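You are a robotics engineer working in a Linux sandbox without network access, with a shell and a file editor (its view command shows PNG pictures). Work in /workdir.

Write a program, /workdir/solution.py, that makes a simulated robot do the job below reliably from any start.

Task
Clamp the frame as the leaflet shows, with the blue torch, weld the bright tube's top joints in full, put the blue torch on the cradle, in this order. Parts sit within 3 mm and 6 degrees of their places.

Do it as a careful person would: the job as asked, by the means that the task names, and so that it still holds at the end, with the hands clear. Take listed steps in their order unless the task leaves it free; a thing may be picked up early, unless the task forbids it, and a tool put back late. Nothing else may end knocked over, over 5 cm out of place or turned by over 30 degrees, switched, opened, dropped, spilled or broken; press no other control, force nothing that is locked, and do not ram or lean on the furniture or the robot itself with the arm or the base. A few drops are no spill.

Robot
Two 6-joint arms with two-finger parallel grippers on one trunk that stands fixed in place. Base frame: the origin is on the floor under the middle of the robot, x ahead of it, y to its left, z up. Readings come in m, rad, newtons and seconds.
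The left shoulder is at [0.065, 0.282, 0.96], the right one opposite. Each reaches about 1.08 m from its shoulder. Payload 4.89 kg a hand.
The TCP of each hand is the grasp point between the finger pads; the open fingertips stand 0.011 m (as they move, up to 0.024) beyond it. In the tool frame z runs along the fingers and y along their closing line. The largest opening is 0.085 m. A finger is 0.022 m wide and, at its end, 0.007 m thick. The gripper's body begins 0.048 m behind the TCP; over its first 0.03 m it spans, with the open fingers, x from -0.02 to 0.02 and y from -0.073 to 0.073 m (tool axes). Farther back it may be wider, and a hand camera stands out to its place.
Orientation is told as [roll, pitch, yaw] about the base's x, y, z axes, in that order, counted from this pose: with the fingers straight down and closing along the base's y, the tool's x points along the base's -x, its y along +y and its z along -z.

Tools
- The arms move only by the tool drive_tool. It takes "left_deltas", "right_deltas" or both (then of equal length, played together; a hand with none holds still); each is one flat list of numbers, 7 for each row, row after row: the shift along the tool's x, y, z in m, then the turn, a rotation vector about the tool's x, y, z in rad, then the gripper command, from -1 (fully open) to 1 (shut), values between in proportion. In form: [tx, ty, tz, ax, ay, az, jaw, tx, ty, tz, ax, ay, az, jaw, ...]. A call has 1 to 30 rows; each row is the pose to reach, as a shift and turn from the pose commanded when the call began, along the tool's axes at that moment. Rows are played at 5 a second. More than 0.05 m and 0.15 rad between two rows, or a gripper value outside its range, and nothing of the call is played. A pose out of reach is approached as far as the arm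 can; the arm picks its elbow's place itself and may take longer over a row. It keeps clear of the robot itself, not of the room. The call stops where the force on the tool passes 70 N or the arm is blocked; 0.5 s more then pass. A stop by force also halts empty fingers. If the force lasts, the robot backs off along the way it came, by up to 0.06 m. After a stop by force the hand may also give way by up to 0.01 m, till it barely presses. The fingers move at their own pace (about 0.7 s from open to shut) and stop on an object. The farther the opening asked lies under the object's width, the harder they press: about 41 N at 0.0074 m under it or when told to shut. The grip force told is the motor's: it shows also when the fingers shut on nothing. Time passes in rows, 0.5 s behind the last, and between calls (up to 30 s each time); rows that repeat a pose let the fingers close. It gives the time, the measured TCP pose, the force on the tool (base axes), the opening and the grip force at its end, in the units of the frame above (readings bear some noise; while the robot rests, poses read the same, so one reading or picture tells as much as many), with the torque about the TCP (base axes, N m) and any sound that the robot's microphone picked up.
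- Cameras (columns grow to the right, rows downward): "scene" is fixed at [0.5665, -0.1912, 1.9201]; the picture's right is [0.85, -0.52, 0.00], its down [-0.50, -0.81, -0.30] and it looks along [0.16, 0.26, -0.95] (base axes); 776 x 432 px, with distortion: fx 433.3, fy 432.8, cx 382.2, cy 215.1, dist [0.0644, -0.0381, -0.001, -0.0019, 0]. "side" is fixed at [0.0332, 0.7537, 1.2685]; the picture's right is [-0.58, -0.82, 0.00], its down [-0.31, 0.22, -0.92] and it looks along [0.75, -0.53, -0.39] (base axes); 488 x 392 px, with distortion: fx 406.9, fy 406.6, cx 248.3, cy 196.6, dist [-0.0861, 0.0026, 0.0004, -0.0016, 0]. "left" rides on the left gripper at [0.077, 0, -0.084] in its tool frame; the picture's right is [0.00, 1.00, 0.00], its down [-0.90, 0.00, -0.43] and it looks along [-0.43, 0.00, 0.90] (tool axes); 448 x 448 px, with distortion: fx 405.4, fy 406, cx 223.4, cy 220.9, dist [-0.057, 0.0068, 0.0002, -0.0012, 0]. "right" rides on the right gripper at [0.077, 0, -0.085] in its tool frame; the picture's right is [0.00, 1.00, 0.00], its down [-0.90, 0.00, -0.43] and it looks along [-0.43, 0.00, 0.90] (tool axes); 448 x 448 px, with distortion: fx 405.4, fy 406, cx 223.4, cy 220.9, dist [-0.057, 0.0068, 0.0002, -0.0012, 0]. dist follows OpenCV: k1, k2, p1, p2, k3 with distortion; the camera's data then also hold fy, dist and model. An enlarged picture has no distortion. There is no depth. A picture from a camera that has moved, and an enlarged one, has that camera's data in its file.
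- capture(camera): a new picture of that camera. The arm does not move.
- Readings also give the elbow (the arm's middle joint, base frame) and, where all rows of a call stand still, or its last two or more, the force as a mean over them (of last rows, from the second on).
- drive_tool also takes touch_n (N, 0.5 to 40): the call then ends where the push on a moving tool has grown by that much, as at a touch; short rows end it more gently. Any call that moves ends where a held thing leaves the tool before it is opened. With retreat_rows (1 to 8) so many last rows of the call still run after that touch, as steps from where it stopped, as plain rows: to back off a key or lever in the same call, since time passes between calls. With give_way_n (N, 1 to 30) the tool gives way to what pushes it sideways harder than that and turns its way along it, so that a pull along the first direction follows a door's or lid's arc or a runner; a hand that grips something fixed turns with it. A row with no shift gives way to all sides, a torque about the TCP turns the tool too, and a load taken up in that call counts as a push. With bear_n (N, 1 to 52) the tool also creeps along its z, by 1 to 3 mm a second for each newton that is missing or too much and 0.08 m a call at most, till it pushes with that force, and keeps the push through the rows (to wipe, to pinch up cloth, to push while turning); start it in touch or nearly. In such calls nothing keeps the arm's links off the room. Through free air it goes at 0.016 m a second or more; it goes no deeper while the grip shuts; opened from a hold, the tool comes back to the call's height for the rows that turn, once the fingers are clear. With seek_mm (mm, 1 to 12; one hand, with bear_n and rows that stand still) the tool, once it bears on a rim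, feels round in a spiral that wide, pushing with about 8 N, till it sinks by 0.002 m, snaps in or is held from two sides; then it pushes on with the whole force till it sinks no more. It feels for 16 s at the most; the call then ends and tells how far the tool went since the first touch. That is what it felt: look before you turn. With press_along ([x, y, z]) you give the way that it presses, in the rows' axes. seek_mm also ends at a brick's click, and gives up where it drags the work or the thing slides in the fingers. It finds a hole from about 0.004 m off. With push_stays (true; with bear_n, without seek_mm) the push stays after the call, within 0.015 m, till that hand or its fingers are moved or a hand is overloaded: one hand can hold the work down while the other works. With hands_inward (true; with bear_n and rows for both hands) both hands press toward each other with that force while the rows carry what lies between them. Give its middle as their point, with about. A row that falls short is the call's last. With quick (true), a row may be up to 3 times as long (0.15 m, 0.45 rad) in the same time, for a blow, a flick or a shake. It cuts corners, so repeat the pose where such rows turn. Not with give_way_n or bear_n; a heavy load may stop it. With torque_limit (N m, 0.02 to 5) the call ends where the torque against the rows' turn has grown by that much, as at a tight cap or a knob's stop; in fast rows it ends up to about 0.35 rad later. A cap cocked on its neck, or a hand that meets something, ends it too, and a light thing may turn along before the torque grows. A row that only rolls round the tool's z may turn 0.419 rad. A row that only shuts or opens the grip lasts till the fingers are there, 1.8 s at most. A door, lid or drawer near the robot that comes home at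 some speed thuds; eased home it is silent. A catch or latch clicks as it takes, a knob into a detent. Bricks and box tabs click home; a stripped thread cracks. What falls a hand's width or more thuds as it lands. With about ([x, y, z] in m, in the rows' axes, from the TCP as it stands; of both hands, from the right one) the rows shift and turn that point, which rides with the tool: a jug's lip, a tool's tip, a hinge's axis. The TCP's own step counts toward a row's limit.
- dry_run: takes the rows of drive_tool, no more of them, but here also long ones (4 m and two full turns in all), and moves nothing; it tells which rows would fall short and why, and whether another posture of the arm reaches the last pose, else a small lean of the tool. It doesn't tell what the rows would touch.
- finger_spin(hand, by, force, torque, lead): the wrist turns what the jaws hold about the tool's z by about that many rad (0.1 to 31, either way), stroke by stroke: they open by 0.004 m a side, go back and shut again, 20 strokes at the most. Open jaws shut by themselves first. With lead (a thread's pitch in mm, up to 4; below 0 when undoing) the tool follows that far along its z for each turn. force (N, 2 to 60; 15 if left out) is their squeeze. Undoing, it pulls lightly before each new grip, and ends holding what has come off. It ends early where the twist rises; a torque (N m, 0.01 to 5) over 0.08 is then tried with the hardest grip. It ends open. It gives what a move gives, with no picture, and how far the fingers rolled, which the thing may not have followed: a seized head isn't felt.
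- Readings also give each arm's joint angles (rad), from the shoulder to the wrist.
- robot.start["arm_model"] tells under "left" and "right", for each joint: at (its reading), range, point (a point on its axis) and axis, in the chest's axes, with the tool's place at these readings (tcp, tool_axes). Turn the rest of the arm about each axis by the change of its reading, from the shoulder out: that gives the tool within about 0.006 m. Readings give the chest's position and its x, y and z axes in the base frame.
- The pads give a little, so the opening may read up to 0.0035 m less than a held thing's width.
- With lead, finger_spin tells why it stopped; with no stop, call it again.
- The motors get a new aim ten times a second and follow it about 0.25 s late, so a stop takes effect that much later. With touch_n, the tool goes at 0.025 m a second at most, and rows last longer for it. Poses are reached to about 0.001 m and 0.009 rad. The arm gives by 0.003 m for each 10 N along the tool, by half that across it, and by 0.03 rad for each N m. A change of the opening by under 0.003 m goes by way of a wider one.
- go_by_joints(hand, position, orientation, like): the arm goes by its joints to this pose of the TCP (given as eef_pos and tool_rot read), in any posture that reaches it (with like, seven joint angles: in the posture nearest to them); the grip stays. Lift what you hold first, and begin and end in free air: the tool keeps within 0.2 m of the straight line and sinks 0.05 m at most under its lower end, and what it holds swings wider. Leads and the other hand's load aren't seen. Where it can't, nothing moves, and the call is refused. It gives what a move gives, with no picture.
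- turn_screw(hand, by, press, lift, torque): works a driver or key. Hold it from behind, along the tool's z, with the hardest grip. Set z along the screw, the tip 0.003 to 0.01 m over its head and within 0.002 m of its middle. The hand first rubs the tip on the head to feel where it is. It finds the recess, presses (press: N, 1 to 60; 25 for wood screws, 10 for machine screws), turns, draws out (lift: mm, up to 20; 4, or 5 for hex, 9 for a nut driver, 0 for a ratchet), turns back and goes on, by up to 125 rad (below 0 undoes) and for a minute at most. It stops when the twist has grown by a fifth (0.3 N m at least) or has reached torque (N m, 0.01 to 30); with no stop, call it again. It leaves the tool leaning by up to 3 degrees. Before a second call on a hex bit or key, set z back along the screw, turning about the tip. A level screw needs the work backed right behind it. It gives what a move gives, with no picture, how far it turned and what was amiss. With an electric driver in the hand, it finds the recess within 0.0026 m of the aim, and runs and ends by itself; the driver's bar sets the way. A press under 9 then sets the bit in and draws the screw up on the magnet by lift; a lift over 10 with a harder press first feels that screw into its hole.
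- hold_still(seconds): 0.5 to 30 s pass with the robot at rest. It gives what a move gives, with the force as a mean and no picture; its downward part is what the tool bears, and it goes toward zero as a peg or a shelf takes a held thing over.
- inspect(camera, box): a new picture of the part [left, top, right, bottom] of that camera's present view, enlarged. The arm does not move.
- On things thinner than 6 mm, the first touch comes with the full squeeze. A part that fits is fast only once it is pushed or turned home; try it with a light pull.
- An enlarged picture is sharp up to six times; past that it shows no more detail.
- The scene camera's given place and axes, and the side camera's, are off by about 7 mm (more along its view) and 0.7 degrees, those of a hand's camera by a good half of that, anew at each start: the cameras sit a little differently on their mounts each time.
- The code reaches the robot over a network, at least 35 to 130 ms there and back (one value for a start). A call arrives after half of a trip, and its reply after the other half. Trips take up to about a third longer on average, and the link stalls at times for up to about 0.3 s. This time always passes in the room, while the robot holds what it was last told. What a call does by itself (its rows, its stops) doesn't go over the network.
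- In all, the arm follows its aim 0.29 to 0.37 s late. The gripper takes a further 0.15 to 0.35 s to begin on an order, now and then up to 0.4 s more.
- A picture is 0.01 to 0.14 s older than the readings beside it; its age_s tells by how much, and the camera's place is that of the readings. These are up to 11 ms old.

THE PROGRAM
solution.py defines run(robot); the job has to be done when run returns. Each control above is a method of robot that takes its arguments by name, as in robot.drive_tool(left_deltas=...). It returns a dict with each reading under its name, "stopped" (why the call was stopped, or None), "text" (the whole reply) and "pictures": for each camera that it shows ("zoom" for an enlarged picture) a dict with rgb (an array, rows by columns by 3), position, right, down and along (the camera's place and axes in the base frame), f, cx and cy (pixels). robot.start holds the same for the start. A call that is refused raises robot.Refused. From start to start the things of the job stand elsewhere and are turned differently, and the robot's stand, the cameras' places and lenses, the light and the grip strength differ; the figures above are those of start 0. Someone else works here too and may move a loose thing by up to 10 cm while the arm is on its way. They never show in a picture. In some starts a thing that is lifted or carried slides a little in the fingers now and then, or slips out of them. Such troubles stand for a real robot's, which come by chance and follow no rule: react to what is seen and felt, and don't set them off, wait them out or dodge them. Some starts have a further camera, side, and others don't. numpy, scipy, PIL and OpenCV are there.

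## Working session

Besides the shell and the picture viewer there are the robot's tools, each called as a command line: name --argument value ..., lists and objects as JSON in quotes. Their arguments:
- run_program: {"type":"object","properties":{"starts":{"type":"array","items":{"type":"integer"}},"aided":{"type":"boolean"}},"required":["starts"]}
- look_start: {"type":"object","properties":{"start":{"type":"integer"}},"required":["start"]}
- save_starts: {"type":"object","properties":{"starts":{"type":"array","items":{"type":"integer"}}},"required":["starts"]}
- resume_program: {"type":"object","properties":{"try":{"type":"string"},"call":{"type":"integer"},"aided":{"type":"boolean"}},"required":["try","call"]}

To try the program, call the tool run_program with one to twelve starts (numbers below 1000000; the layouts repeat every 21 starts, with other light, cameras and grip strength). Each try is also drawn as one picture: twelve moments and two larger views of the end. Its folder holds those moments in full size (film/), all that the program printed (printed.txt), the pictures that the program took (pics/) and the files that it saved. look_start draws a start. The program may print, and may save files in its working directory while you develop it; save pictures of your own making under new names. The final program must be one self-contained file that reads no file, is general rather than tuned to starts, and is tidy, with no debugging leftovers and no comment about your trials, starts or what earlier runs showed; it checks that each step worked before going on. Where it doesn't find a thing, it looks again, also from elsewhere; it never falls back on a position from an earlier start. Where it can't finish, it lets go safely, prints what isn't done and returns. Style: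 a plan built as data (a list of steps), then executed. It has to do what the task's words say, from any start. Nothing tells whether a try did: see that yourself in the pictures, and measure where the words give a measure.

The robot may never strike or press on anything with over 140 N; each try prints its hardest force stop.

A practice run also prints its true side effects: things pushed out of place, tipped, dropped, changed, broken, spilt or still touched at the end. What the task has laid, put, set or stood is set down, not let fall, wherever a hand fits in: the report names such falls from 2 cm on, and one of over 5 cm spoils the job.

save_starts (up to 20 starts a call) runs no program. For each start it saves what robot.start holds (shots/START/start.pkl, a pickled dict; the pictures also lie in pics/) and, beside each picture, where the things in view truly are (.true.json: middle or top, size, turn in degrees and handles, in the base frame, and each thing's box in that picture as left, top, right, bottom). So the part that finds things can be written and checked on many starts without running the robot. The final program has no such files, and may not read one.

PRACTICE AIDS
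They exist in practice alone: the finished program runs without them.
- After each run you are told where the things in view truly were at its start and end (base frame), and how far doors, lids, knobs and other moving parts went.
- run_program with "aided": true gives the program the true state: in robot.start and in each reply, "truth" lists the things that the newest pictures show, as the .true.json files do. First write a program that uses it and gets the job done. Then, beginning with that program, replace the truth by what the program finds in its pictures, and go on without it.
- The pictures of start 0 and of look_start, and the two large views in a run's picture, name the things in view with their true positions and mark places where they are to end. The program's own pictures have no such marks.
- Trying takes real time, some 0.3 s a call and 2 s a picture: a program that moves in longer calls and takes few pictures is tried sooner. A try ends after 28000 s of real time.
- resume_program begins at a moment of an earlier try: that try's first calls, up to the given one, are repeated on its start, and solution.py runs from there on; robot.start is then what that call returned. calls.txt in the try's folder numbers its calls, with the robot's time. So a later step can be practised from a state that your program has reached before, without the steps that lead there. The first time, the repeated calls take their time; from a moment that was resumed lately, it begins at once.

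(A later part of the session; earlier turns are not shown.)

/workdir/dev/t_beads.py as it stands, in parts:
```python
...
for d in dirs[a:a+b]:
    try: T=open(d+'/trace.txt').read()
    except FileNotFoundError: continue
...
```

run_program --starts '[98,99,100,101,102,103,104,105,106,107,108,109]'

```text
start 98: the program ran to its end; ended at 779 s after 344 calls; force stops 0; side effects: none; picture: runs/040_start98/film.png
truly, at the start (base frame, m): yellow nest middle [0.676, 0.232, 0.757], turned 0.0 degrees; yellow nest middle [0.636, 0.141, 0.757], turned 88.0 degrees; yellow nest middle [0.837, -0.294, 0.756], turned -82.0 degrees; yellow nest middle [0.797, -0.182, 0.756], turned -82.0 degrees; dark beam middle [0.903, 0.317, 0.752], turned 155.0 degrees; dark beam middle [0.897, 0.511, 0.752], turned 106.0 degrees; bright tube middle [0.7, 0.36, 0.752], turned 177.0 degrees; blue torch middle [0.925, -0.259, 0.806], turned -90.0 degrees; cradle top [0.925, -0.27, 0.813], turned -90.0 degrees; left fixture clamp arm middle [0.817, 0.218, 0.861], turned to 80.0 degrees (shut -2.0, open 82.0); left fixture clamp lever middle [0.817, 0.313, 0.833], turned to 60.0 degrees (shut 0.0, open 60.0); right fixture clamp arm middle [0.817, -0.018, 0.861], turned to 80.0 degrees (shut -2.0, open 82.0); right fixture clamp lever middle [0.817, -0.113, 0.833], turned to 60.0 degrees (shut 0.0, open 60.0)
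truly, at the end (base frame, m): yellow nest middle [0.923, 0.025, 0.776], turned 90.0 degrees; yellow nest middle [0.923, 0.175, 0.776], turned 90.0 degrees; yellow nest middle [0.767, 0.025, 0.776], turned -90.0 degrees; yellow nest middle [0.767, 0.175, 0.776], turned -90.0 degrees; dark beam middle [0.845, 0.026, 0.79], turned 0.0 degrees; dark beam middle [0.845, 0.176, 0.79], turned 0.0 degrees; bright tube middle [0.87, 0.1, 0.79], turned 90.0 degrees; blue torch middle [0.926, -0.259, 0.806], turned -90.0 degrees; cradle top [0.925, -0.27, 0.813], turned -90.0 degrees
truly, parts that move: left fixture clamp arm turns from -2 (shut) to 82 (open) degrees: 80 at the start, 0 to 80 on the way, 0 at the end; left fixture clamp lever turns from 0 (shut) to 60 (open) degrees: 60 at the start, -0 to 60 on the way, 0 at the end; right fixture clamp arm turns from -2 (shut) to 82 (open) degrees: 80 at the start, 0 to 80 on the way, 0 at the end; right fixture clamp lever turns from 0 (shut) to 60 (open) degrees: 60 at the start, -0 to 60 on the way, 0 at the end; blue torch trigger slides from 0 (shut) to 5 (open) mm: -0 at the start, -0 to -0 on the way, -0 at the end; orange welder switch turns from 0 (shut) to 90 (open) degrees: 90 at the start, 90 to 90 on the way, 90 at the end; orange welder dial turns from -120 (shut) to 120 (open) degrees: -0 at the start, -0 to -0 on the way, -0 at the end
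== end   call 344 t 779 real 1372

start 99: the program ran to its end; ended at 846 s after 364 calls; force stops 0; side effects: none; picture: runs/040_start99/film.png
truly, at the start (base frame, m): yellow nest middle [0.637, 0.111, 0.757], turned 92.0 degrees; yellow nest middle [0.806, 0.279, 0.756], turned 64.0 degrees; yellow nest middle [0.741, -0.226, 0.756], turned -140.0 degrees; yellow nest middle [0.817, -0.36, 0.756], turned 56.0 degrees; dark beam middle [1.047, 0.158, 0.752], turned -88.0 degrees; dark beam middle [0.875, 0.426, 0.752], turned 140.0 degrees; bright tube middle [0.684, 0.308, 0.752], turned -156.0 degrees; blue torch middle [0.925, -0.359, 0.806], turned -90.0 degrees; cradle top [0.925, -0.37, 0.813], turned -90.0 degrees; right fixture clamp lever middle [0.817, -0.213, 0.833], turned to 60.0 degrees (shut 0.0, open 60.0); left fixture clamp arm middle [0.817, 0.118, 0.861], turned to 80.0 degrees (shut -2.0, open 82.0); right fixture clamp arm middle [0.817, -0.118, 0.861], turned to 80.0 degrees (shut -2.0, open 82.0); left fixture clamp lever middle [0.817, 0.213, 0.833], turned to 60.0 degrees (shut 0.0, open 60.0); blue torch trigger middle [0.925, -0.34, 0.853], slid to -0.0 (shut 0.0, open 0.005)
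truly, at the end (base frame, m): yellow nest middle [0.767, 0.075, 0.776], turned -90.0 degrees; yellow nest middle [0.923, 0.075, 0.776], turned 90.0 degrees; yellow nest middle [0.767, -0.075, 0.776], turned -90.0 degrees; yellow nest middle [0.923, -0.075, 0.776], turned 90.0 degrees; dark beam middle [0.844, 0.076, 0.79], turned 0.0 degrees; dark beam middle [0.845, -0.075, 0.79], turned 180.0 degrees; bright tube middle [0.87, 0.001, 0.79], turned -90.0 degrees; blue torch middle [0.926, -0.358, 0.806], turned -90.0 degrees; cradle top [0.925, -0.37, 0.813], turned -90.0 degrees
truly, parts that move: right fixture clamp lever turns from 0 (shut) to 60 (open) degrees: 60 at the start, -0 to 60 on the way, 0 at the end; left fixture clamp arm turns from -2 (shut) to 82 (open) degrees: 80 at the start, 0 to 80 on the way, 0 at the end; right fixture clamp arm turns from -2 (shut) to 82 (open) degrees: 80 at the start, 0 to 80 on the way, 0 at the end; left fixture clamp lever turns from 0 (shut) to 60 (open) degrees: 60 at the start, -0 to 60 on the way, 0 at the end; blue torch trigger slides from 0 (shut) to 5 (open) mm: -0 at the start, -0 to -0 on the way, -0 at the end; orange welder switch turns from 0 (shut) to 90 (open) degrees: 90 at the start, 90 to 90 on the way, 90 at the end; orange welder dial turns from -120 (shut) to 120 (open) degrees: -0 at the start, -0 to -0 on the way, -0 at the end
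== end   call 364 t 846 real 1510

start 100: the program ran to its end; ended at 861 s after 357 calls; force stops 0; side effects: none; picture: runs/040_start100/film.png
truly, at the start (base frame, m): yellow nest middle [0.975, 0.225, 0.756], turned -86.0 degrees; yellow nest middle [0.676, -0.008, 0.757], turned 0.0 degrees; yellow nest middle [0.71, -0.204, 0.756], turned -177.0 degrees; yellow nest middle [0.767, -0.367, 0.756], turned 107.0 degrees; dark beam middle [1.019, 0.28, 0.752], turned -2.0 degrees; dark beam middle [0.889, 0.394, 0.752], turned -32.0 degrees; bright tube middle [0.797, 0.209, 0.752], turned -91.0 degrees; blue torch middle [0.925, -0.409, 0.806], turned -90.0 degrees; cradle top [0.925, -0.42, 0.813], turned -90.0 degrees; left fixture clamp lever middle [0.817, 0.163, 0.833], turned to 60.0 degrees (shut 0.0, open 60.0); left fixture clamp arm middle [0.817, 0.068, 0.861], turned to 80.0 degrees (shut -2.0, open 82.0); right fixture clamp lever middle [0.817, -0.263, 0.833], turned to 60.0 degrees (shut 0.0, open 60.0); blue torch trigger middle [0.925, -0.39, 0.853], slid to -0.0 (shut 0.0, open 0.005); right fixture clamp arm middle [0.817, -0.168, 0.861], turned to 80.0 degrees (shut -2.0, open 82.0)
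truly, at the end (base frame, m): yellow nest middle [0.767, 0.025, 0.776], turned -90.0 degrees; yellow nest middle [0.923, 0.025, 0.776], turned 90.0 degrees; yellow nest middle [0.767, -0.125, 0.776], turned -90.0 degrees; yellow nest middle [0.923, -0.125, 0.776], turned 90.0 degrees; dark beam middle [0.846, -0.125, 0.79], turned 0.0 degrees; dark beam middle [0.845, 0.025, 0.79], turned 0.0 degrees; bright tube middle [0.87, -0.05, 0.79], turned -90.0 degrees; blue torch middle [0.926, -0.408, 0.806], turned -90.0 degrees; cradle top [0.925, -0.42, 0.813], turned -90.0 degrees
truly, parts that move: left fixture clamp lever turns from 0 (shut) to 60 (open) degrees: 60 at the start, -0 to 60 on the way, 0 at the end; left fixture clamp arm turns from -2 (shut) to 82 (open) degrees: 80 at the start, 0 to 80 on the way, 0 at the end; right fixture clamp lever turns from 0 (shut) to 60 (open) degrees: 60 at the start, -0 to 60 on the way, 0 at the end; blue torch trigger slides from 0 (shut) to 5 (open) mm: -0 at the start, -0 to -0 on the way, -0 at the end; right fixture clamp arm turns from -2 (shut) to 82 (open) degrees: 80 at the start, 0 to 80 on the way, 0 at the end; orange welder switch turns from 0 (shut) to 90 (open) degrees: 90 at the start, 90 to 90 on the way, 90 at the end; orange welder dial turns from -120 (shut) to 120 (open) degrees: -0 at the start, -0 to -0 on the way, -0 at the end
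seat the near left nest: the nest has moved
== end   call 357 t 861 real 1495

start 101: the program ran to its end; ended at 904 s after 369 calls; force stops 0; side effects: none; picture: runs/040_start101/film.png
truly, at the start (base frame, m): yellow nest middle [0.637, 0.127, 0.754], turned 2.0 degrees; yellow nest middle [0.636, -0.066, 0.754], turned 30.0 degrees; yellow nest middle [0.693, -0.208, 0.756], turned -147.0 degrees; yellow nest middle [0.82, -0.239, 0.756], turned 0.0 degrees; dark beam middle [0.92, 0.22, 0.752], turned 176.0 degrees; dark beam middle [0.694, 0.368, 0.752], turned 61.0 degrees; bright tube middle [0.843, 0.479, 0.752], turned -47.0 degrees; blue torch middle [0.925, -0.359, 0.806], turned -90.0 degrees; cradle top [0.925, -0.37, 0.813], turned -90.0 degrees; left fixture clamp arm middle [0.817, 0.118, 0.861], turned to 80.0 degrees (shut -2.0, open 82.0); left fixture clamp lever middle [0.817, 0.213, 0.833], turned to 60.0 degrees (shut 0.0, open 60.0); right fixture clamp arm middle [0.817, -0.118, 0.861], turned to 80.0 degrees (shut -2.0, open 82.0); right fixture clamp lever middle [0.817, -0.213, 0.833], turned to 60.0 degrees (shut 0.0, open 60.0)
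truly, at the end (base frame, m): yellow nest middle [0.768, 0.075, 0.776], turned -90.0 degrees; yellow nest middle [0.923, -0.075, 0.776], turned 90.0 degrees; yellow nest middle [0.923, 0.075, 0.776], turned 90.0 degrees; yellow nest middle [0.767, -0.075, 0.776], turned -90.0 degrees; dark beam middle [0.845, 0.075, 0.79], turned 180.0 degrees; dark beam middle [0.845, -0.075, 0.79], turned 0.0 degrees; bright tube middle [0.871, 0.0, 0.79], turned -90.0 degrees; blue torch middle [0.924, -0.358, 0.806], turned -90.0 degrees; cradle top [0.925, -0.37, 0.813], turned -90.0 degrees
truly, parts that move: left fixture clamp arm turns from -2 (shut) to 82 (open) degrees: 80 at the start, 0 to 80 on the way, 0 at the end; left fixture clamp lever turns from 0 (shut) to 60 (open) degrees: 60 at the start, -0 to 60 on the way, 0 at the end; right fixture clamp arm turns from -2 (shut) to 82 (open) degrees: 80 at the start, 0 to 80 on the way, 0 at the end; right fixture clamp lever turns from 0 (shut) to 60 (open) degrees: 60 at the start, -0 to 60 on the way, 0 at the end; blue torch trigger slides from 0 (shut) to 5 (open) mm: -0 at the start, -0 to -0 on the way, -0 at the end; orange welder switch turns from 0 (shut) to 90 (open) degrees: 90 at the start, 90 to 90 on the way, 90 at the end; orange welder dial turns from -120 (shut) to 120 (open) degrees: -0 at the start, -0 to -0 on the way, -0 at the end
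== end   call 369 t 904 real 1543

start 102: the program ran to its end; ended at 783 s after 343 calls; force stops 0; side effects: none; picture: runs/040_start102/film.png
truly, at the start (base frame, m): yellow nest middle [0.936, 0.461, 0.756], turned -100.0 degrees; yellow nest middle [0.742, -0.174, 0.756], turned 78.0 degrees; yellow nest middle [0.726, 0.002, 0.757], turned 0.0 degrees; yellow nest middle [0.816, -0.16, 0.756], turned 108.0 degrees; dark beam middle [0.959, 0.32, 0.752], turned -3.0 degrees; dark beam middle [0.905, 0.389, 0.752], turned 170.0 degrees; bright tube middle [0.749, 0.291, 0.752], turned 47.0 degrees; blue torch middle [0.975, -0.309, 0.806], turned -90.0 degrees; cradle top [0.975, -0.32, 0.813], turned -90.0 degrees; right fixture clamp lever middle [0.867, -0.163, 0.833], turned to 60.0 degrees (shut 0.0, open 60.0); right fixture clamp arm middle [0.867, -0.068, 0.861], turned to 80.0 degrees (shut -2.0, open 82.0); left fixture clamp arm middle [0.867, 0.168, 0.861], turned to 80.0 degrees (shut -2.0, open 82.0); left fixture clamp lever middle [0.867, 0.263, 0.833], turned to 60.0 degrees (shut 0.0, open 60.0); blue torch trigger middle [0.975, -0.29, 0.853], slid to -0.0 (shut 0.0, open 0.005)
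truly, at the end (base frame, m): yellow nest middle [0.817, -0.025, 0.776], turned -90.0 degrees; yellow nest middle [0.973, 0.125, 0.776], turned 90.0 degrees; yellow nest middle [0.818, 0.125, 0.776], turned -90.0 degrees; yellow nest middle [0.973, -0.025, 0.776], turned 90.0 degrees; dark beam middle [0.896, 0.125, 0.79], turned 0.0 degrees; dark beam middle [0.895, -0.026, 0.79], turned -180.0 degrees; bright tube middle [0.921, 0.05, 0.79], turned 90.0 degrees; blue torch middle [0.976, -0.307, 0.806], turned -91.0 degrees; cradle top [0.975, -0.32, 0.813], turned -90.0 degrees
truly, parts that move: right fixture clamp lever turns from 0 (shut) to 60 (open) degrees: 60 at the start, -0 to 60 on the way, 0 at the end; right fixture clamp arm turns from -2 (shut) to 82 (open) degrees: 80 at the start, 0 to 80 on the way, 0 at the end; left fixture clamp arm turns from -2 (shut) to 82 (open) degrees: 80 at the start, 0 to 80 on the way, 0 at the end; left fixture clamp lever turns from 0 (shut) to 60 (open) degrees: 60 at the start, -0 to 60 on the way, 0 at the end; blue torch trigger slides from 0 (shut) to 5 (open) mm: -0 at the start, -0 to -0 on the way, -0 at the end; orange welder switch turns from 0 (shut) to 90 (open) degrees: 90 at the start, 90 to 90 on the way, 90 at the end; orange welder dial turns from -120 (shut) to 120 (open) degrees: -0 at the start, -0 to -0 on the way, -0 at the end
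== end   call 343 t 783 real 1344

start 103: the program ran to its end; ended at 876 s after 375 calls; force stops 0; side effects: none; picture: runs/040_start103/film.png
truly, at the start (base frame, m): yellow nest middle [1.021, 0.218, 0.756], turned -8.0 degrees; yellow nest middle [1.016, -0.005, 0.756], turned -48.0 degrees; yellow nest middle [0.795, -0.304, 0.756], turned -155.0 degrees; yellow nest middle [0.702, -0.239, 0.756], turned -26.0 degrees; dark beam middle [0.868, 0.477, 0.752], turned 160.0 degrees; dark beam middle [0.959, 0.375, 0.752], turned 6.0 degrees; bright tube middle [0.758, 0.218, 0.752], turned 154.0 degrees; blue torch middle [0.925, -0.359, 0.806], turned -90.0 degrees; cradle top [0.925, -0.37, 0.813], turned -90.0 degrees; right fixture clamp lever middle [0.817, -0.213, 0.833], turned to 60.0 degrees (shut 0.0, open 60.0); blue torch trigger middle [0.925, -0.34, 0.853], slid to -0.0 (shut 0.0, open 0.005); right fixture clamp arm middle [0.817, -0.118, 0.861], turned to 80.0 degrees (shut -2.0, open 82.0); left fixture clamp arm middle [0.817, 0.118, 0.861], turned to 80.0 degrees (shut -2.0, open 82.0); left fixture clamp lever middle [0.817, 0.213, 0.833], turned to 60.0 degrees (shut 0.0, open 60.0)
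truly, at the end (base frame, m): yellow nest middle [0.767, 0.075, 0.776], turned -90.0 degrees; yellow nest middle [0.767, -0.075, 0.776], turned -90.0 degrees; yellow nest middle [0.923, -0.075, 0.776], turned 90.0 degrees; yellow nest middle [0.923, 0.075, 0.776], turned 90.0 degrees; dark beam middle [0.845, 0.075, 0.79], turned 180.0 degrees; dark beam middle [0.845, -0.075, 0.79], turned 0.0 degrees; bright tube middle [0.87, 0.0, 0.79], turned 90.0 degrees; blue torch middle [0.924, -0.358, 0.806], turned -90.0 degrees; cradle top [0.925, -0.37, 0.813], turned -90.0 degrees
truly, parts that move: right fixture clamp lever turns from 0 (shut) to 60 (open) degrees: 60 at the start, -0 to 60 on the way, 0 at the end; blue torch trigger slides from 0 (shut) to 5 (open) mm: -0 at the start, -0 to 0.1 on the way, -0 at the end; right fixture clamp arm turns from -2 (shut) to 82 (open) degrees: 80 at the start, 0 to 80 on the way, 0 at the end; left fixture clamp arm turns from -2 (shut) to 82 (open) degrees: 80 at the start, 0 to 80 on the way, 0 at the end; left fixture clamp lever turns from 0 (shut) to 60 (open) degrees: 60 at the start, -0 to 60 on the way, 0 at the end; orange welder switch turns from 0 (shut) to 90 (open) degrees: 90 at the start, 90 to 90 on the way, 90 at the end; orange welder dial turns from -120 (shut) to 120 (open) degrees: -0 at the start, -0 to -0 on the way, -0 at the end
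seat the near left nest: the nest has moved
== end   call 375 t 876 real 1491

start 104: the program ran to its end; ended at 1109 s after 480 calls; force stops 0; side effects: none; picture: runs/040_start104/film.png
truly, at the start (base frame, m): yellow nest middle [0.7, 0.143, 0.754], turned -75.0 degrees; yellow nest middle [1.019, -0.099, 0.756], turned -5.0 degrees; yellow nest middle [0.749, -0.292, 0.756], turned -153.0 degrees; yellow nest middle [0.837, -0.322, 0.756], turned 48.0 degrees; dark beam middle [0.721, 0.305, 0.752], turned -81.0 degrees; dark beam middle [0.938, 0.188, 0.752], turned 28.0 degrees; bright tube middle [0.874, 0.302, 0.752], turned 163.0 degrees; blue torch middle [0.925, -0.409, 0.806], turned -90.0 degrees; cradle top [0.925, -0.42, 0.813], turned -90.0 degrees; right fixture clamp lever middle [0.817, -0.263, 0.833], turned to 60.0 degrees (shut 0.0, open 60.0); right fixture clamp arm middle [0.817, -0.168, 0.861], turned to 80.0 degrees (shut -2.0, open 82.0); left fixture clamp lever middle [0.817, 0.163, 0.833], turned to 60.0 degrees (shut 0.0, open 60.0); left fixture clamp arm middle [0.817, 0.068, 0.861], turned to 80.0 degrees (shut -2.0, open 82.0); blue torch trigger middle [0.925, -0.39, 0.853], slid to -0.0 (shut 0.0, open 0.005)
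truly, at the end (base frame, m): yellow nest middle [0.767, 0.025, 0.776], turned -90.0 degrees; yellow nest middle [0.767, -0.125, 0.776], turned -90.0 degrees; yellow nest middle [0.923, 0.025, 0.776], turned 90.0 degrees; yellow nest middle [0.923, -0.125, 0.776], turned 90.0 degrees; dark beam middle [0.845, 0.025, 0.79], turned -180.0 degrees; dark beam middle [0.845, -0.126, 0.79], turned 180.0 degrees; bright tube middle [0.871, -0.049, 0.79], turned 90.0 degrees; blue torch middle [0.926, -0.409, 0.806], turned -90.0 degrees; cradle top [0.925, -0.42, 0.813], turned -90.0 degrees
truly, parts that move: right fixture clamp lever turns from 0 (shut) to 60 (open) degrees: 60 at the start, -0 to 60 on the way, 0 at the end; right fixture clamp arm turns from -2 (shut) to 82 (open) degrees: 80 at the start, 0 to 80 on the way, 0 at the end; left fixture clamp lever turns from 0 (shut) to 60 (open) degrees: 60 at the start, -0 to 60 on the way, 0 at the end; left fixture clamp arm turns from -2 (shut) to 82 (open) degrees: 80 at the start, 0 to 80 on the way, 0 at the end; blue torch trigger slides from 0 (shut) to 5 (open) mm: -0 at the start, -0 to -0 on the way, -0 at the end; orange welder switch turns from 0 (shut) to 90 (open) degrees: 90 at the start, 90 to 90 on the way, 90 at the end; orange welder dial turns from -120 (shut) to 120 (open) degrees: -0 at the start, -0 to -0 on the way, -0 at the end
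seat the far left nest: stopped in row 5 (right hand): the held thing left the tool; the commanded pose is now the measured one
== end   call 480 t 1109 real 1887

start 105: the program ran to its end; ended at 779 s after 348 calls; force stops 0; side effects: none; picture: runs/040_start105/film.png
truly, at the start (base frame, m): yellow nest middle [0.671, 0.374, 0.756], turned -94.0 degrees; yellow nest middle [0.637, 0.136, 0.754], turned 10.0 degrees; yellow nest middle [0.684, 0.306, 0.756], turned -89.0 degrees; yellow nest middle [0.771, -0.178, 0.756], turned -105.0 degrees; dark beam middle [0.833, 0.452, 0.752], turned 153.0 degrees; dark beam middle [0.915, 0.582, 0.752], turned -172.0 degrees; bright tube middle [0.677, 0.494, 0.752], turned 114.0 degrees; blue torch middle [0.925, -0.259, 0.806], turned -90.0 degrees; cradle top [0.925, -0.27, 0.813], turned -90.0 degrees; right fixture clamp lever middle [0.817, -0.113, 0.833], turned to 60.0 degrees (shut 0.0, open 60.0); blue torch trigger middle [0.925, -0.24, 0.853], slid to -0.0 (shut 0.0, open 0.005); right fixture clamp arm middle [0.817, -0.018, 0.861], turned to 80.0 degrees (shut -2.0, open 82.0); left fixture clamp lever middle [0.817, 0.313, 0.833], turned to 60.0 degrees (shut 0.0, open 60.0); left fixture clamp arm middle [0.817, 0.218, 0.861], turned to 80.0 degrees (shut -2.0, open 82.0)
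truly, at the end (base frame, m): yellow nest middle [0.923, 0.175, 0.776], turned 90.0 degrees; yellow nest middle [0.923, 0.025, 0.776], turned 90.0 degrees; yellow nest middle [0.767, 0.025, 0.776], turned -90.0 degrees; yellow nest middle [0.767, 0.175, 0.776], turned -90.0 degrees; dark beam middle [0.845, 0.025, 0.79], turned 180.0 degrees; dark beam middle [0.845, 0.175, 0.79], turned 180.0 degrees; bright tube middle [0.871, 0.1, 0.79], turned 90.0 degrees; blue torch middle [0.926, -0.259, 0.806], turned -90.0 degrees; cradle top [0.925, -0.27, 0.813], turned -90.0 degrees
truly, parts that move: right fixture clamp lever turns from 0 (shut) to 60 (open) degrees: 60 at the start, -0 to 60 on the way, 0 at the end; blue torch trigger slides from 0 (shut) to 5 (open) mm: -0 at the start, -0 to -0 on the way, -0 at the end; right fixture clamp arm turns from -2 (shut) to 82 (open) degrees: 80 at the start, 0 to 80 on the way, 0 at the end; left fixture clamp lever turns from 0 (shut) to 60 (open) degrees: 60 at the start, -0 to 60 on the way, 0 at the end; left fixture clamp arm turns from -2 (shut) to 82 (open) degrees: 80 at the start, 0 to 80 on the way, 0 at the end; orange welder switch turns from 0 (shut) to 90 (open) degrees: 90 at the start, 90 to 90 on the way, 90 at the end; orange welder dial turns from -120 (shut) to 120 (open) degrees: -0 at the start, -0 to -0 on the way, -0 at the end
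== end   call 348 t 779 real 1367

start 106: the program ran to its end; ended at 842 s after 373 calls; force stops 0; side effects: none; picture: runs/040_start106/film.png
truly, at the start (base frame, m): yellow nest middle [0.695, 0.396, 0.756], turned -89.0 degrees; yellow nest middle [0.639, 0.084, 0.757], turned 57.0 degrees; yellow nest middle [0.712, -0.031, 0.756], turned 0.0 degrees; yellow nest middle [0.743, -0.314, 0.756], turned -1.0 degrees; dark beam middle [0.928, 0.328, 0.752], turned 160.0 degrees; dark beam middle [0.905, 0.523, 0.752], turned 135.0 degrees; bright tube middle [0.739, 0.291, 0.752], turned 122.0 degrees; blue torch middle [0.925, -0.309, 0.806], turned -90.0 degrees; cradle top [0.925, -0.32, 0.813], turned -90.0 degrees; right fixture clamp lever middle [0.817, -0.163, 0.833], turned to 60.0 degrees (shut 0.0, open 60.0); right fixture clamp arm middle [0.817, -0.068, 0.861], turned to 80.0 degrees (shut -2.0, open 82.0); left fixture clamp arm middle [0.817, 0.168, 0.861], turned to 80.0 degrees (shut -2.0, open 82.0); blue torch trigger middle [0.925, -0.29, 0.853], slid to -0.0 (shut 0.0, open 0.005); left fixture clamp lever middle [0.817, 0.263, 0.833], turned to 60.0 degrees (shut 0.0, open 60.0)
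truly, at the end (base frame, m): yellow nest middle [0.922, 0.125, 0.776], turned 90.0 degrees; yellow nest middle [0.767, 0.125, 0.776], turned -90.0 degrees; yellow nest middle [0.767, -0.025, 0.776], turned -90.0 degrees; yellow nest middle [0.923, -0.025, 0.776], turned 90.0 degrees; dark beam middle [0.846, -0.025, 0.79], turned -180.0 degrees; dark beam middle [0.845, 0.126, 0.79], turned 180.0 degrees; bright tube middle [0.871, 0.05, 0.79], turned 90.0 degrees; blue torch middle [0.925, -0.309, 0.806], turned -90.0 degrees; cradle top [0.925, -0.32, 0.813], turned -90.0 degrees
truly, parts that move: right fixture clamp lever turns from 0 (shut) to 60 (open) degrees: 60 at the start, -0 to 60 on the way, 0 at the end; right fixture clamp arm turns from -2 (shut) to 82 (open) degrees: 80 at the start, 0 to 80 on the way, 0 at the end; left fixture clamp arm turns from -2 (shut) to 82 (open) degrees: 80 at the start, 0 to 80 on the way, 0 at the end; blue torch trigger slides from 0 (shut) to 5 (open) mm: -0 at the start, -0 to -0 on the way, -0 at the end; left fixture clamp lever turns from 0 (shut) to 60 (open) degrees: 60 at the start, -0 to 60 on the way, 0 at the end; orange welder switch turns from 0 (shut) to 90 (open) degrees: 90 at the start, 90 to 90 on the way, 90 at the end; orange welder dial turns from -120 (shut) to 120 (open) degrees: -0 at the start, -0 to -0 on the way, -0 at the end
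== end   call 373 t 842 real 1468

start 107: the program ran to its end; ended at 943 s after 409 calls; force stops 0; side effects: none; picture: runs/040_start107/film.png
truly, at the start (base frame, m): yellow nest middle [0.683, 0.018, 0.754], turned 12.0 degrees; yellow nest middle [0.819, -0.346, 0.756], turned 41.0 degrees; yellow nest middle [0.909, -0.31, 0.756], turned -100.0 degrees; yellow nest middle [1.036, -0.203, 0.756], turned -64.0 degrees; dark beam middle [0.912, 0.247, 0.752], turned 167.0 degrees; dark beam middle [0.95, 0.322, 0.752], turned 1.0 degrees; bright tube middle [0.946, 0.421, 0.752], turned 0.0 degrees; blue torch middle [0.975, -0.409, 0.806], turned -90.0 degrees; cradle top [0.975, -0.42, 0.813], turned -90.0 degrees; left fixture clamp arm middle [0.867, 0.068, 0.861], turned to 80.0 degrees (shut -2.0, open 82.0); right fixture clamp lever middle [0.867, -0.263, 0.833], turned to 60.0 degrees (shut 0.0, open 60.0); left fixture clamp lever middle [0.867, 0.163, 0.833], turned to 60.0 degrees (shut 0.0, open 60.0); right fixture clamp arm middle [0.867, -0.168, 0.861], turned to 80.0 degrees (shut -2.0, open 82.0)
truly, at the end (base frame, m): yellow nest middle [0.973, -0.125, 0.776], turned 90.0 degrees; yellow nest middle [0.973, 0.025, 0.776], turned 90.0 degrees; yellow nest middle [0.817, 0.025, 0.776], turned -90.0 degrees; yellow nest middle [0.817, -0.125, 0.776], turned -90.0 degrees; dark beam middle [0.895, -0.125, 0.79], turned -180.0 degrees; dark beam middle [0.895, 0.025, 0.79], turned 0.0 degrees; bright tube middle [0.92, -0.05, 0.79], turned 90.0 degrees; blue torch middle [0.975, -0.408, 0.806], turned -91.0 degrees; cradle top [0.975, -0.42, 0.813], turned -90.0 degrees
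truly, parts that move: left fixture clamp arm turns from -2 (shut) to 82 (open) degrees: 80 at the start, 0 to 80 on the way, 0 at the end; right fixture clamp lever turns from 0 (shut) to 60 (open) degrees: 60 at the start, -0 to 60 on the way, 0 at the end; left fixture clamp lever turns from 0 (shut) to 60 (open) degrees: 60 at the start, -0 to 60 on the way, 0 at the end; right fixture clamp arm turns from -2 (shut) to 82 (open) degrees: 80 at the start, 0 to 80 on the way, 0 at the end; blue torch trigger slides from 0 (shut) to 5 (open) mm: -0 at the start, -0 to -0 on the way, -0 at the end; orange welder switch turns from 0 (shut) to 90 (open) degrees: 90 at the start, 90 to 90 on the way, 90 at the end; orange welder dial turns from -120 (shut) to 120 (open) degrees: -0 at the start, -0 to -0 on the way, -0 at the end
lay the left beam in its nests: the beam has moved
== end   call 409 t 943 real 1624

start 108: the program ran to its end; ended at 940 s after 387 calls; force stops 0; side effects: none; picture: runs/040_start108/film.png
truly, at the start (base frame, m): yellow nest middle [0.65, 0.198, 0.754], turned 61.0 degrees; yellow nest middle [0.634, -0.073, 0.754], turned 37.0 degrees; yellow nest middle [0.755, -0.37, 0.756], turned -172.0 degrees; yellow nest middle [0.846, -0.257, 0.756], turned -93.0 degrees; dark beam middle [0.884, 0.282, 0.752], turned 167.0 degrees; dark beam middle [0.84, 0.445, 0.752], turned -68.0 degrees; bright tube middle [0.734, 0.322, 0.752], turned 103.0 degrees; blue torch middle [0.925, -0.359, 0.806], turned -90.0 degrees; cradle top [0.925, -0.37, 0.813], turned -90.0 degrees; left fixture clamp arm middle [0.817, 0.118, 0.861], turned to 80.0 degrees (shut -2.0, open 82.0); left fixture clamp lever middle [0.817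, 0.213, 0.833], turned to 60.0 degrees (shut 0.0, open 60.0); right fixture clamp lever middle [0.817, -0.213, 0.833], turned to 60.0 degrees (shut 0.0, open 60.0); right fixture clamp arm middle [0.817, -0.118, 0.861], turned to 80.0 degrees (shut -2.0, open 82.0); blue torch trigger middle [0.925, -0.34, 0.853], slid to -0.0 (shut 0.0, open 0.005)
truly, at the end (base frame, m): yellow nest middle [0.768, -0.075, 0.776], turned -90.0 degrees; yellow nest middle [0.923, 0.075, 0.776], turned 90.0 degrees; yellow nest middle [0.767, 0.075, 0.776], turned -90.0 degrees; yellow nest middle [0.923, -0.075, 0.776], turned 90.0 degrees; dark beam middle [0.846, -0.075, 0.79], turned -180.0 degrees; dark beam middle [0.846, 0.076, 0.79], turned 180.0 degrees; bright tube middle [0.871, 0.0, 0.79], turned 90.0 degrees; blue torch middle [0.926, -0.358, 0.806], turned -91.0 degrees; cradle top [0.925, -0.37, 0.813], turned -90.0 degrees
truly, parts that move: left fixture clamp arm turns from -2 (shut) to 82 (open) degrees: 80 at the start, 0 to 80 on the way, 0 at the end; left fixture clamp lever turns from 0 (shut) to 60 (open) degrees: 60 at the start, -0 to 60 on the way, 0 at the end; right fixture clamp lever turns from 0 (shut) to 60 (open) degrees: 60 at the start, -0 to 60 on the way, 0 at the end; right fixture clamp arm turns from -2 (shut) to 82 (open) degrees: 80 at the start, 0 to 80 on the way, 0 at the end; blue torch trigger slides from 0 (shut) to 5 (open) mm: -0 at the start, -0 to -0 on the way, -0 at the end; orange welder switch turns from 0 (shut) to 90 (open) degrees: 90 at the start, 90 to 90 on the way, 90 at the end; orange welder dial turns from -120 (shut) to 120 (open) degrees: -0 at the start, -0 to -0 on the way, -0 at the end
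lay the left beam in its nests: stopped in row 23 (left hand): the held thing left the tool; the commanded pose is now the measured one
== end   call 387 t 940 real 1607

start 109: the program ran to its end; ended at 1018 s after 413 calls; force stops 0; side effects: none; picture: runs/040_start109/film.png
truly, at the start (base frame, m): yellow nest middle [0.676, 0.082, 0.757], turned 0.0 degrees; yellow nest middle [1.022, -0.085, 0.756], turned -18.0 degrees; yellow nest middle [0.631, -0.165, 0.754], turned -162.0 degrees; yellow nest middle [0.719, -0.39, 0.756], turned 72.0 degrees; dark beam middle [1.038, 0.201, 0.752], turned 94.0 degrees; dark beam middle [0.831, 0.142, 0.752], turned -180.0 degrees; bright tube middle [0.69, 0.192, 0.752], turned -172.0 degrees; blue torch middle [0.925, -0.409, 0.806], turned -90.0 degrees; cradle top [0.925, -0.42, 0.813], turned -90.0 degrees; right fixture clamp lever middle [0.817, -0.263, 0.833], turned to 60.0 degrees (shut 0.0, open 60.0); blue torch trigger middle [0.925, -0.39, 0.853], slid to -0.0 (shut 0.0, open 0.005); left fixture clamp arm middle [0.817, 0.068, 0.861], turned to 80.0 degrees (shut -2.0, open 82.0); left fixture clamp lever middle [0.817, 0.163, 0.833], turned to 60.0 degrees (shut 0.0, open 60.0); right fixture clamp arm middle [0.817, -0.168, 0.861], turned to 80.0 degrees (shut -2.0, open 82.0)
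truly, at the end (base frame, m): yellow nest middle [0.923, 0.025, 0.776], turned 90.0 degrees; yellow nest middle [0.767, -0.125, 0.776], turned -90.0 degrees; yellow nest middle [0.768, 0.025, 0.776], turned -90.0 degrees; yellow nest middle [0.923, -0.125, 0.776], turned 90.0 degrees; dark beam middle [0.845, 0.025, 0.79], turned -180.0 degrees; dark beam middle [0.845, -0.125, 0.79], turned 0.0 degrees; bright tube middle [0.871, -0.051, 0.79], turned -90.0 degrees; blue torch middle [0.926, -0.409, 0.806], turned -90.0 degrees; cradle top [0.925, -0.42, 0.813], turned -90.0 degrees
truly, parts that move: right fixture clamp lever turns from 0 (shut) to 60 (open) degrees: 60 at the start, -0 to 60 on the way, 0 at the end; blue torch trigger slides from 0 (shut) to 5 (open) mm: -0 at the start, -0 to -0 on the way, -0 at the end; left fixture clamp arm turns from -2 (shut) to 82 (open) degrees: 80 at the start, 0 to 80 on the way, 0 at the end; left fixture clamp lever turns from 0 (shut) to 60 (open) degrees: 60 at the start, -0 to 60 on the way, 0 at the end; right fixture clamp arm turns from -2 (shut) to 82 (open) degrees: 80 at the start, 0 to 80 on the way, 0 at the end; orange welder switch turns from 0 (shut) to 90 (open) degrees: 90 at the start, 90 to 90 on the way, 90 at the end; orange welder dial turns from -120 (shut) to 120 (open) degrees: -0 at the start, -0 to -0 on the way, -0 at the end
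== end   call 413 t 1018 real 1715
```

```bash
cd /workdir && timeout 300 python3 dev/t_beads.py 040 && grep  "  bead" runs/040_start*/trace.txt | sed 's/runs.040_//; s/trace.txt//'
```

```text
start100/:  bead 1 ([], np.False_) 112
start100/:  bead -1 ([], np.False_) 120
start101/:  bead 1 ([], np.False_) 114
start101/:  bead -1 ([], np.False_) 122
start102/:  bead 1 ([], np.False_) 108
start102/:  bead -1 ([], np.False_) 116
start103/:  bead 1 ([], np.False_) 119
start103/:  bead -1 ([], np.False_) 127
start104/:  bead 1 ([], np.False_) 143
start104/:  bead -1 ([(np.float64(-7.5), np.float64(11.75))], np.False_) 151
start104/:  bead -1 ([], np.False_) 159
start105/:  bead 1 ([], np.False_) 109
start105/:  bead -1 ([], np.False_) 117
start106/:  bead 1 ([], np.False_) 117
start106/:  bead -1 ([], np.False_) 125
start107/:  bead 1 ([], np.False_) 129
start107/:  bead -1 ([], np.False_) 137
start108/:  bead 1 ([], np.False_) 118
start108/:  bead -1 ([], np.False_) 126
start109/:  bead 1 ([], np.False_) 131
start109/:  bead -1 ([], np.False_) 139
start98/:  bead 1 ([], np.False_) 108
start98/:  bead -1 ([], np.False_) 116
start99/:  bead 1 ([], np.False_) 113
start99/:  bead -1 ([], np.False_) 121
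```

View /workdir/m1.png

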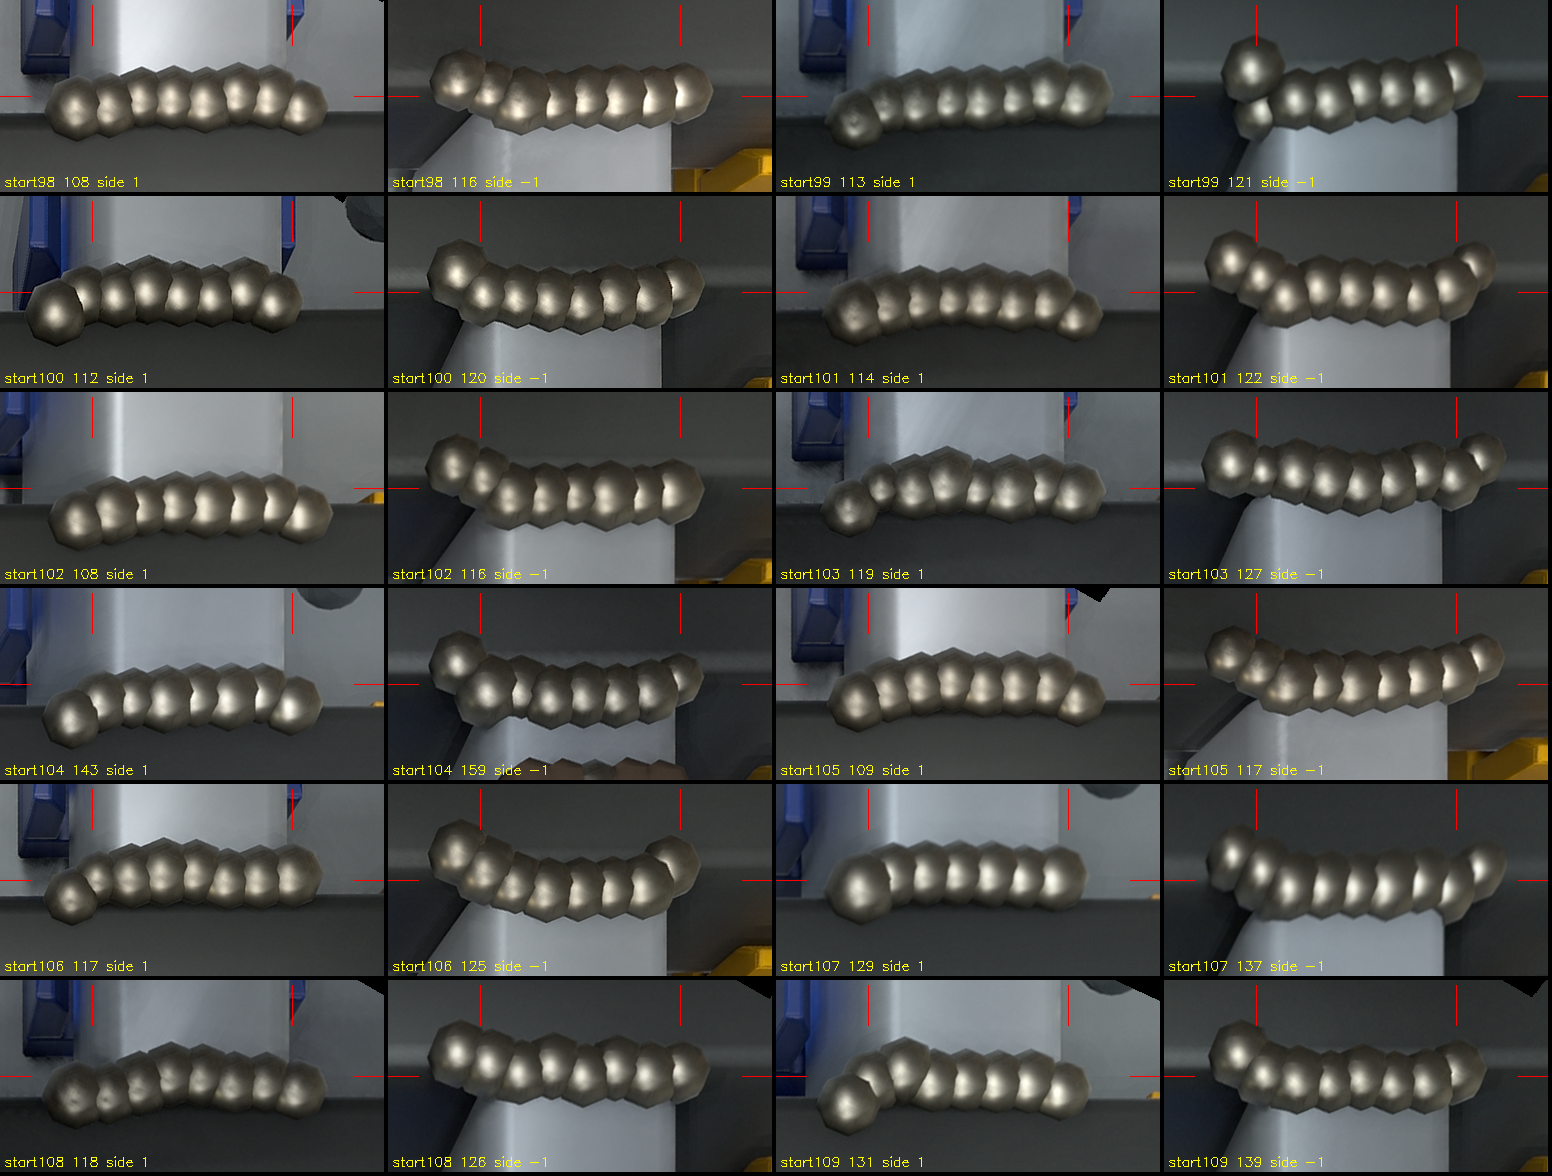

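```bash
cd /workdir && sed -n '/== 12/,$p' runs/040_start104/trace.txt | cut -c1-260; echo; sed -n '/== 14/,/== 15/p' runs/040_start99/trace.txt | cut -c1-260; cat dev/t_show.py
```

```text
== 12 take the torch   call 372 view 130 t 845 real 1358
   unmoved torch 0.86 540 [-0.47  0.09 -0.05  0.42  0.38 -0.29]
   examine torch 0.68 999 [ 0.12 -0.91 -0.41 -0.09  0.06  0.21] [  81.02 -369.95   58.58]
  torch transfer right -0.11 [-15.71   0.     9.9    0.   150.     0.  ] [-0.  0.  0.  0. -0. -0.]
  grip 34.1 [-0.3 -0.3 -0.4] [-0.07, 0.0, 0.01] [ 0.15 -0.39  0.3  -0.2   0.19 -0.24]
== 13 weld the left joint   call 386 view 136 t 897 real 1447
  load 2 0.84 714 [ 0.09 -0.05 -0.16  0.74 -0.78  0.32] [0.09 0.16 0.11 0.34 0.07 0.24]
  nozzle 2 0.82 [-0.14 -0.8   0.46  0.22  0.   -0.75]
  slid [ 1.51  0.58  0.85  0.11 -0.57  0.19]
  start [-0.15  1.03 -0.76  0.07  0.11  0.23] [ 0.    0.    0.    5.24 -6.82 74.87] [0.2 0.3 1.6]
   [drive_tool t=935.6] heard: click, click
  passed 2 142
  bead 1 ([], np.False_) 143
== 14 weld the right joint   call 409 view 144 t 949 real 1559
  load 2 0.64 743 [ 0.08  0.39  0.57  0.69 -0.54 -0.23] [0.09 0.15 0.1  0.29 0.08 0.21]
  nozzle 2 0.68 [ 0.08 -0.93  0.54 -0.02  0.27 -0.46]
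  slid [ 0.74  0.36  0.53  0.1  -0.27  0.07]
  start [-0.88 -0.22 -0.17  0.09  0.14 -0.14] [ 0.  0.  0.  0.  0. 75.] [0.  0.4 1.3]
   [drive_tool t=990.5] heard: click, click
  passed 4 150
  bead -1 ([(np.float64(-7.5), np.float64(11.75))], np.False_) 151
  load 2 0.81 621 [ 1.5   1.34  0.91  0.52 -4.86 -0.8 ] [0.11 0.17 0.14 0.33 0.1  0.21]
  nozzle 2 0.7 [-0.01  0.39 -0.64 -0.4   0.23  0.21]
  slid [ 0.09  0.18 -0.15  0.06 -0.02  0.01]
  start [-0.1  -0.96 -0.69 -0.01 -0.08 -0.33] [ 0.  0.  0.  0.  0. 75.] [-0.8  1.5  1.4]
   [drive_tool t=1044.7] heard: click, click
  passed 6 158
  bead -1 ([], np.False_) 159
== 15 lay the torch on its cradle   call 457 view 160 t 1058 real 1807
  load 2 0.68 792 [ 0.61 -0.61 -0.2  -0.64 -0.15 -0.15] [0.13 0.21 0.09 0.44 0.06 0.23]
  above [ 0.2  -0.31 -0.14] [-0.51  0.29 32.59] [ 0.3 -0.1 -2.7]
  lowered True [ 0.08 -0.2   0.07] [-0.31 -0.61  1.29] [-1.3  0.7 -0.1] [-0.05, 0.0, -0.14]
   unmoved torch 0.88 540 [-0.19  0.22 -0.1   0.6   0.38 -0.39]
   examine torch 0.73 1011 [ 0.09 -0.74 -1.1   0.1   0.15 -0.22] [  81.48 -370.46   58.79]
  torch on cradle [-0.51 -0.46  0.21 -0.1   0.07 -0.15]
== end   call 480 t 1109 real 1887

== 14 weld the right joint   call 317 view 114 t 740 real 1289
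  load 2 0.73 647 [ 0.7   0.16  0.08  0.42 -0.72 -0.25] [0.12 0.16 0.13 0.33 0.11 0.25]
  nozzle 2 0.63 [-0.65 -0.35 -0.64 -0.32  0.26 -0.06]
  slid [ 0.56 -0.5   0.15 -0.07 -0.14 -0.15]
  start [-0.27 -1.15 -0.46 -0.36  0.03 -0.3 ] [ 0.    0.    0.    6.28 -6.28 89.84] [ 1.  -0.3  0.1]
   [drive_tool t=783.8] heard: click, click
  passed 4 120
  bead -1 ([], np.False_) 121
== 15 lay the torch on its cradle   call 341 view 122 t 796 real 1419
"usage: t_show.py run n,n,n [cols] [scale]"
exec(open('dev/dv.py').read())
L=loadlog(sys.argv[1]); ims=[]; S=float(sys.argv[4]) if len(sys.argv)>4 else 1
for n in eval('['+sys.argv[2]+']'):
    e=L[n]; im=big(e['rgb'],S,.75)
    for h,l in e['loads'].items():
        if l and len(sys.argv)<6: draw_shape(im,e['view'],KINDS[l[0]].shape,e['tools'][h]@l[1],S)
    cv2.putText(im,f"{n%len(L)} {e['camera']} t={e['t']}",(4,16),0,.5,(0,255,255),1); ims.append(im)
cv2.imwrite('m1.png',grid(ims,int(sys.argv[3]) if len(sys.argv)>3 else 4))
```

```bash
cd /workdir && timeout 120 python3 dev/t_show.py 040_start104 145,149,150,151,153,159 3 1.1; cat dev/dv.py
```

```text
"dev helpers: load modules, draw overlays"
import glob,json,time,sys,pickle
trace=lambda *a: print(*[round(x,2) if isinstance(x,float) else x for x in a])
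for f in sorted(glob.glob('src/p[0-9]*_*.py')): exec(compile(open(f).read(),f,'exec'))
np.set_printoptions(precision=1,suppress=True,linewidth=200)
CUBE=np.array(list(itertools.product((-1,1),repeat=3)),float)
CE=[(i,j) for i in range(8) for j in range(i) if np.abs(CUBE[i]-CUBE[j]).sum()==2]
def pj(pose,f,c,P):
    q=apply(inv(pose),P); return f*q[...,:2]/q[...,2:]+c,q[...,2]
def draw_boxes(im,pose,f,c,boxes,col=(0,255,0),S=2):
    for b in boxes:
        uv,z=pj(pose,f,c,apply(b,CUBE))
        if z.min()<10: continue
        uv=(uv+.5)*S-.5
        for i,j in CE: cv2.line(im,tuple((uv[i]*16).astype(int).tolist()),tuple((uv[j]*16).astype(int).tolist()),col,1,cv2.LINE_AA,4)
def big(rgb,S=2,g=0.75): return cv2.resize((255*(np.asarray(rgb)[...,::-1]/255.)**g).astype(np.uint8),None,fx=S,fy=S,interpolation=cv2.INTER_CUBIC)
def hcat(ims):
    h=max(i.shape[0] for i in ims); return np.hstack([np.pad(i,((0,h-i.shape[0]),(0,4),(0,0))) for i in ims])
def vcat(ims):
    w=max(i.shape[1] for i in ims); return np.vstack([np.pad(i,((0,4),(0,w-i.shape[1]),(0,0))) for i in ims])
def grid(ims,n): return vcat([hcat(ims[i:i+n]) for i in range(0,len(ims),n)])
HE9={'left':np.array([-0.8,-2.3,-2.3,*np.degrees([0.0033,-0.0013,-0.002])]),'right':np.array([-3.8,-0.3,5.2,*np.degrees([0.006,-0.0050,0.0005])])}
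def picpose(c): return frame(np.array(c['position'])*1000,c['along'],c['right'])
def loadpic(path):
    c=json.load(open(path[:-4]+'.json')); c['rgb']=cv2.imread(path)[...,::-1].copy(); return c
CAMERA_MOUNT = shift(77, 0, -84.3) @ turn("z", 90) @ turn("x", -25.5)
def loadlog(run):
    L=pickle.load(open(glob.glob(f'runs/{run}/log.pkl')[0],'rb'))
    for e in L:
        e['rgb']=cv2.imdecode(e['rgb'],1); e['view']=View(e,e['pose'],e['body'])
    return L
def true_pose(t):
    T = shift(*np.array(t["centre"]) * 1000)
    if t["name"] == "yellow nest": return T @ turn("z", t["yaw"] - 90) @ shift(-2.95, 0, -4.5), NEST
    return T @ shift(z=0.5) @ turn("z", t["yaw"]), BEAM if t["name"] == "dark beam" else TUBE
def truths(L):
    seen={}
    for e in L:
        for t in e["truth"] or []:
            if t["name"] in ("yellow nest", "dark beam", "bright tube"): seen[tuple(t["centre"])] = t
    return sorted(seen.values(),key=lambda t:t['centre'][1])
def draw_shape(im,view,shape,pose,S=2,col=(0,255,0),blockers=()):
    n,o,t=edge_runs(view,shape,pose,blockers)
    for p in ((view.project(apply(pose,shape.runs[n][:,::2].reshape(-1,3)))+.5)*S-.5): cv2.circle(im,tuple((p*16).astype(int).tolist()),10,col,-1,cv2.LINE_AA,4)
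CRADLE_PLACE = shift(80, -370, 59) @ turn("z", 90)
def mkcell(bench):
    c=Cell({'left':np.array([60,420,960.]),'right':np.array([60,-420,960.])}); c.bench=bench; c.cradle=bench@CRADLE_PLACE; return c
def mkjob(bench):
    j=Surveyor.__new__(Surveyor); j.cell=mkcell(bench); j.loads=dict.fromkeys(HANDS); return j
KINDS={k.name:k for k in STOCK}
class FakeArms(Arms):
    def __init__(s,tools,openings):
        s.aims=dict(tools); s.asked=dict(openings); s.readings={}; s.tracks=[]
    def tool(s,h): return s.aims[h]
    def opening(s,h): return s.asked[h]
    def force(s,h): return np.zeros(3)
    def drive(s,tracks,**o):
        for h,t in tracks.items():
            for k,(a,b) in enumerate(zip([s.aims[h],*t],t)):
                d,an=apart(a,b)
                if d>49 or an>8.4: print('LONG ROW',h,k,len(t),round(d),round(an,1))
            if len(t): s.aims[h]=t[-1]; s.tracks.append((h,t))
        return False
def job_at(run,n,base=None):
    L=loadlog(run); e=L[n]; S=pickle.load(open(f'runs/{base or run}/states.pkl','rb')); S=S[max(S)]
    j=JOBC.__new__(JOBC); j.cell=c=mkcell(e['bench']); c.leaflet=S['leaflet']; c.levers=e['levers']; c.shoulders=S['shoulders']
    c.loose=[Part(KINDS[k],p,d) for k,p,d in e['loose']]; c.fitted=[Part(KINDS[k],p,d) for k,p,d in e['fitted']]
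    j.loads={h:l and Part(KINDS[l[0]],l[1]) for h,l in e['loads'].items()}; j.arms=FakeArms(e['tools'],e['openings'])
    j.cameras=Cameras.__new__(Cameras); j.cameras.mounts=S['mounts']; return j,L
JOBC=[c for c in list(globals().values()) if isinstance(c,type) and issubclass(c,Mover)][-1]

def joint_frame(side): return shift(TUBE_X, side * JOINT_Y, TOP_FACE_Z)
```

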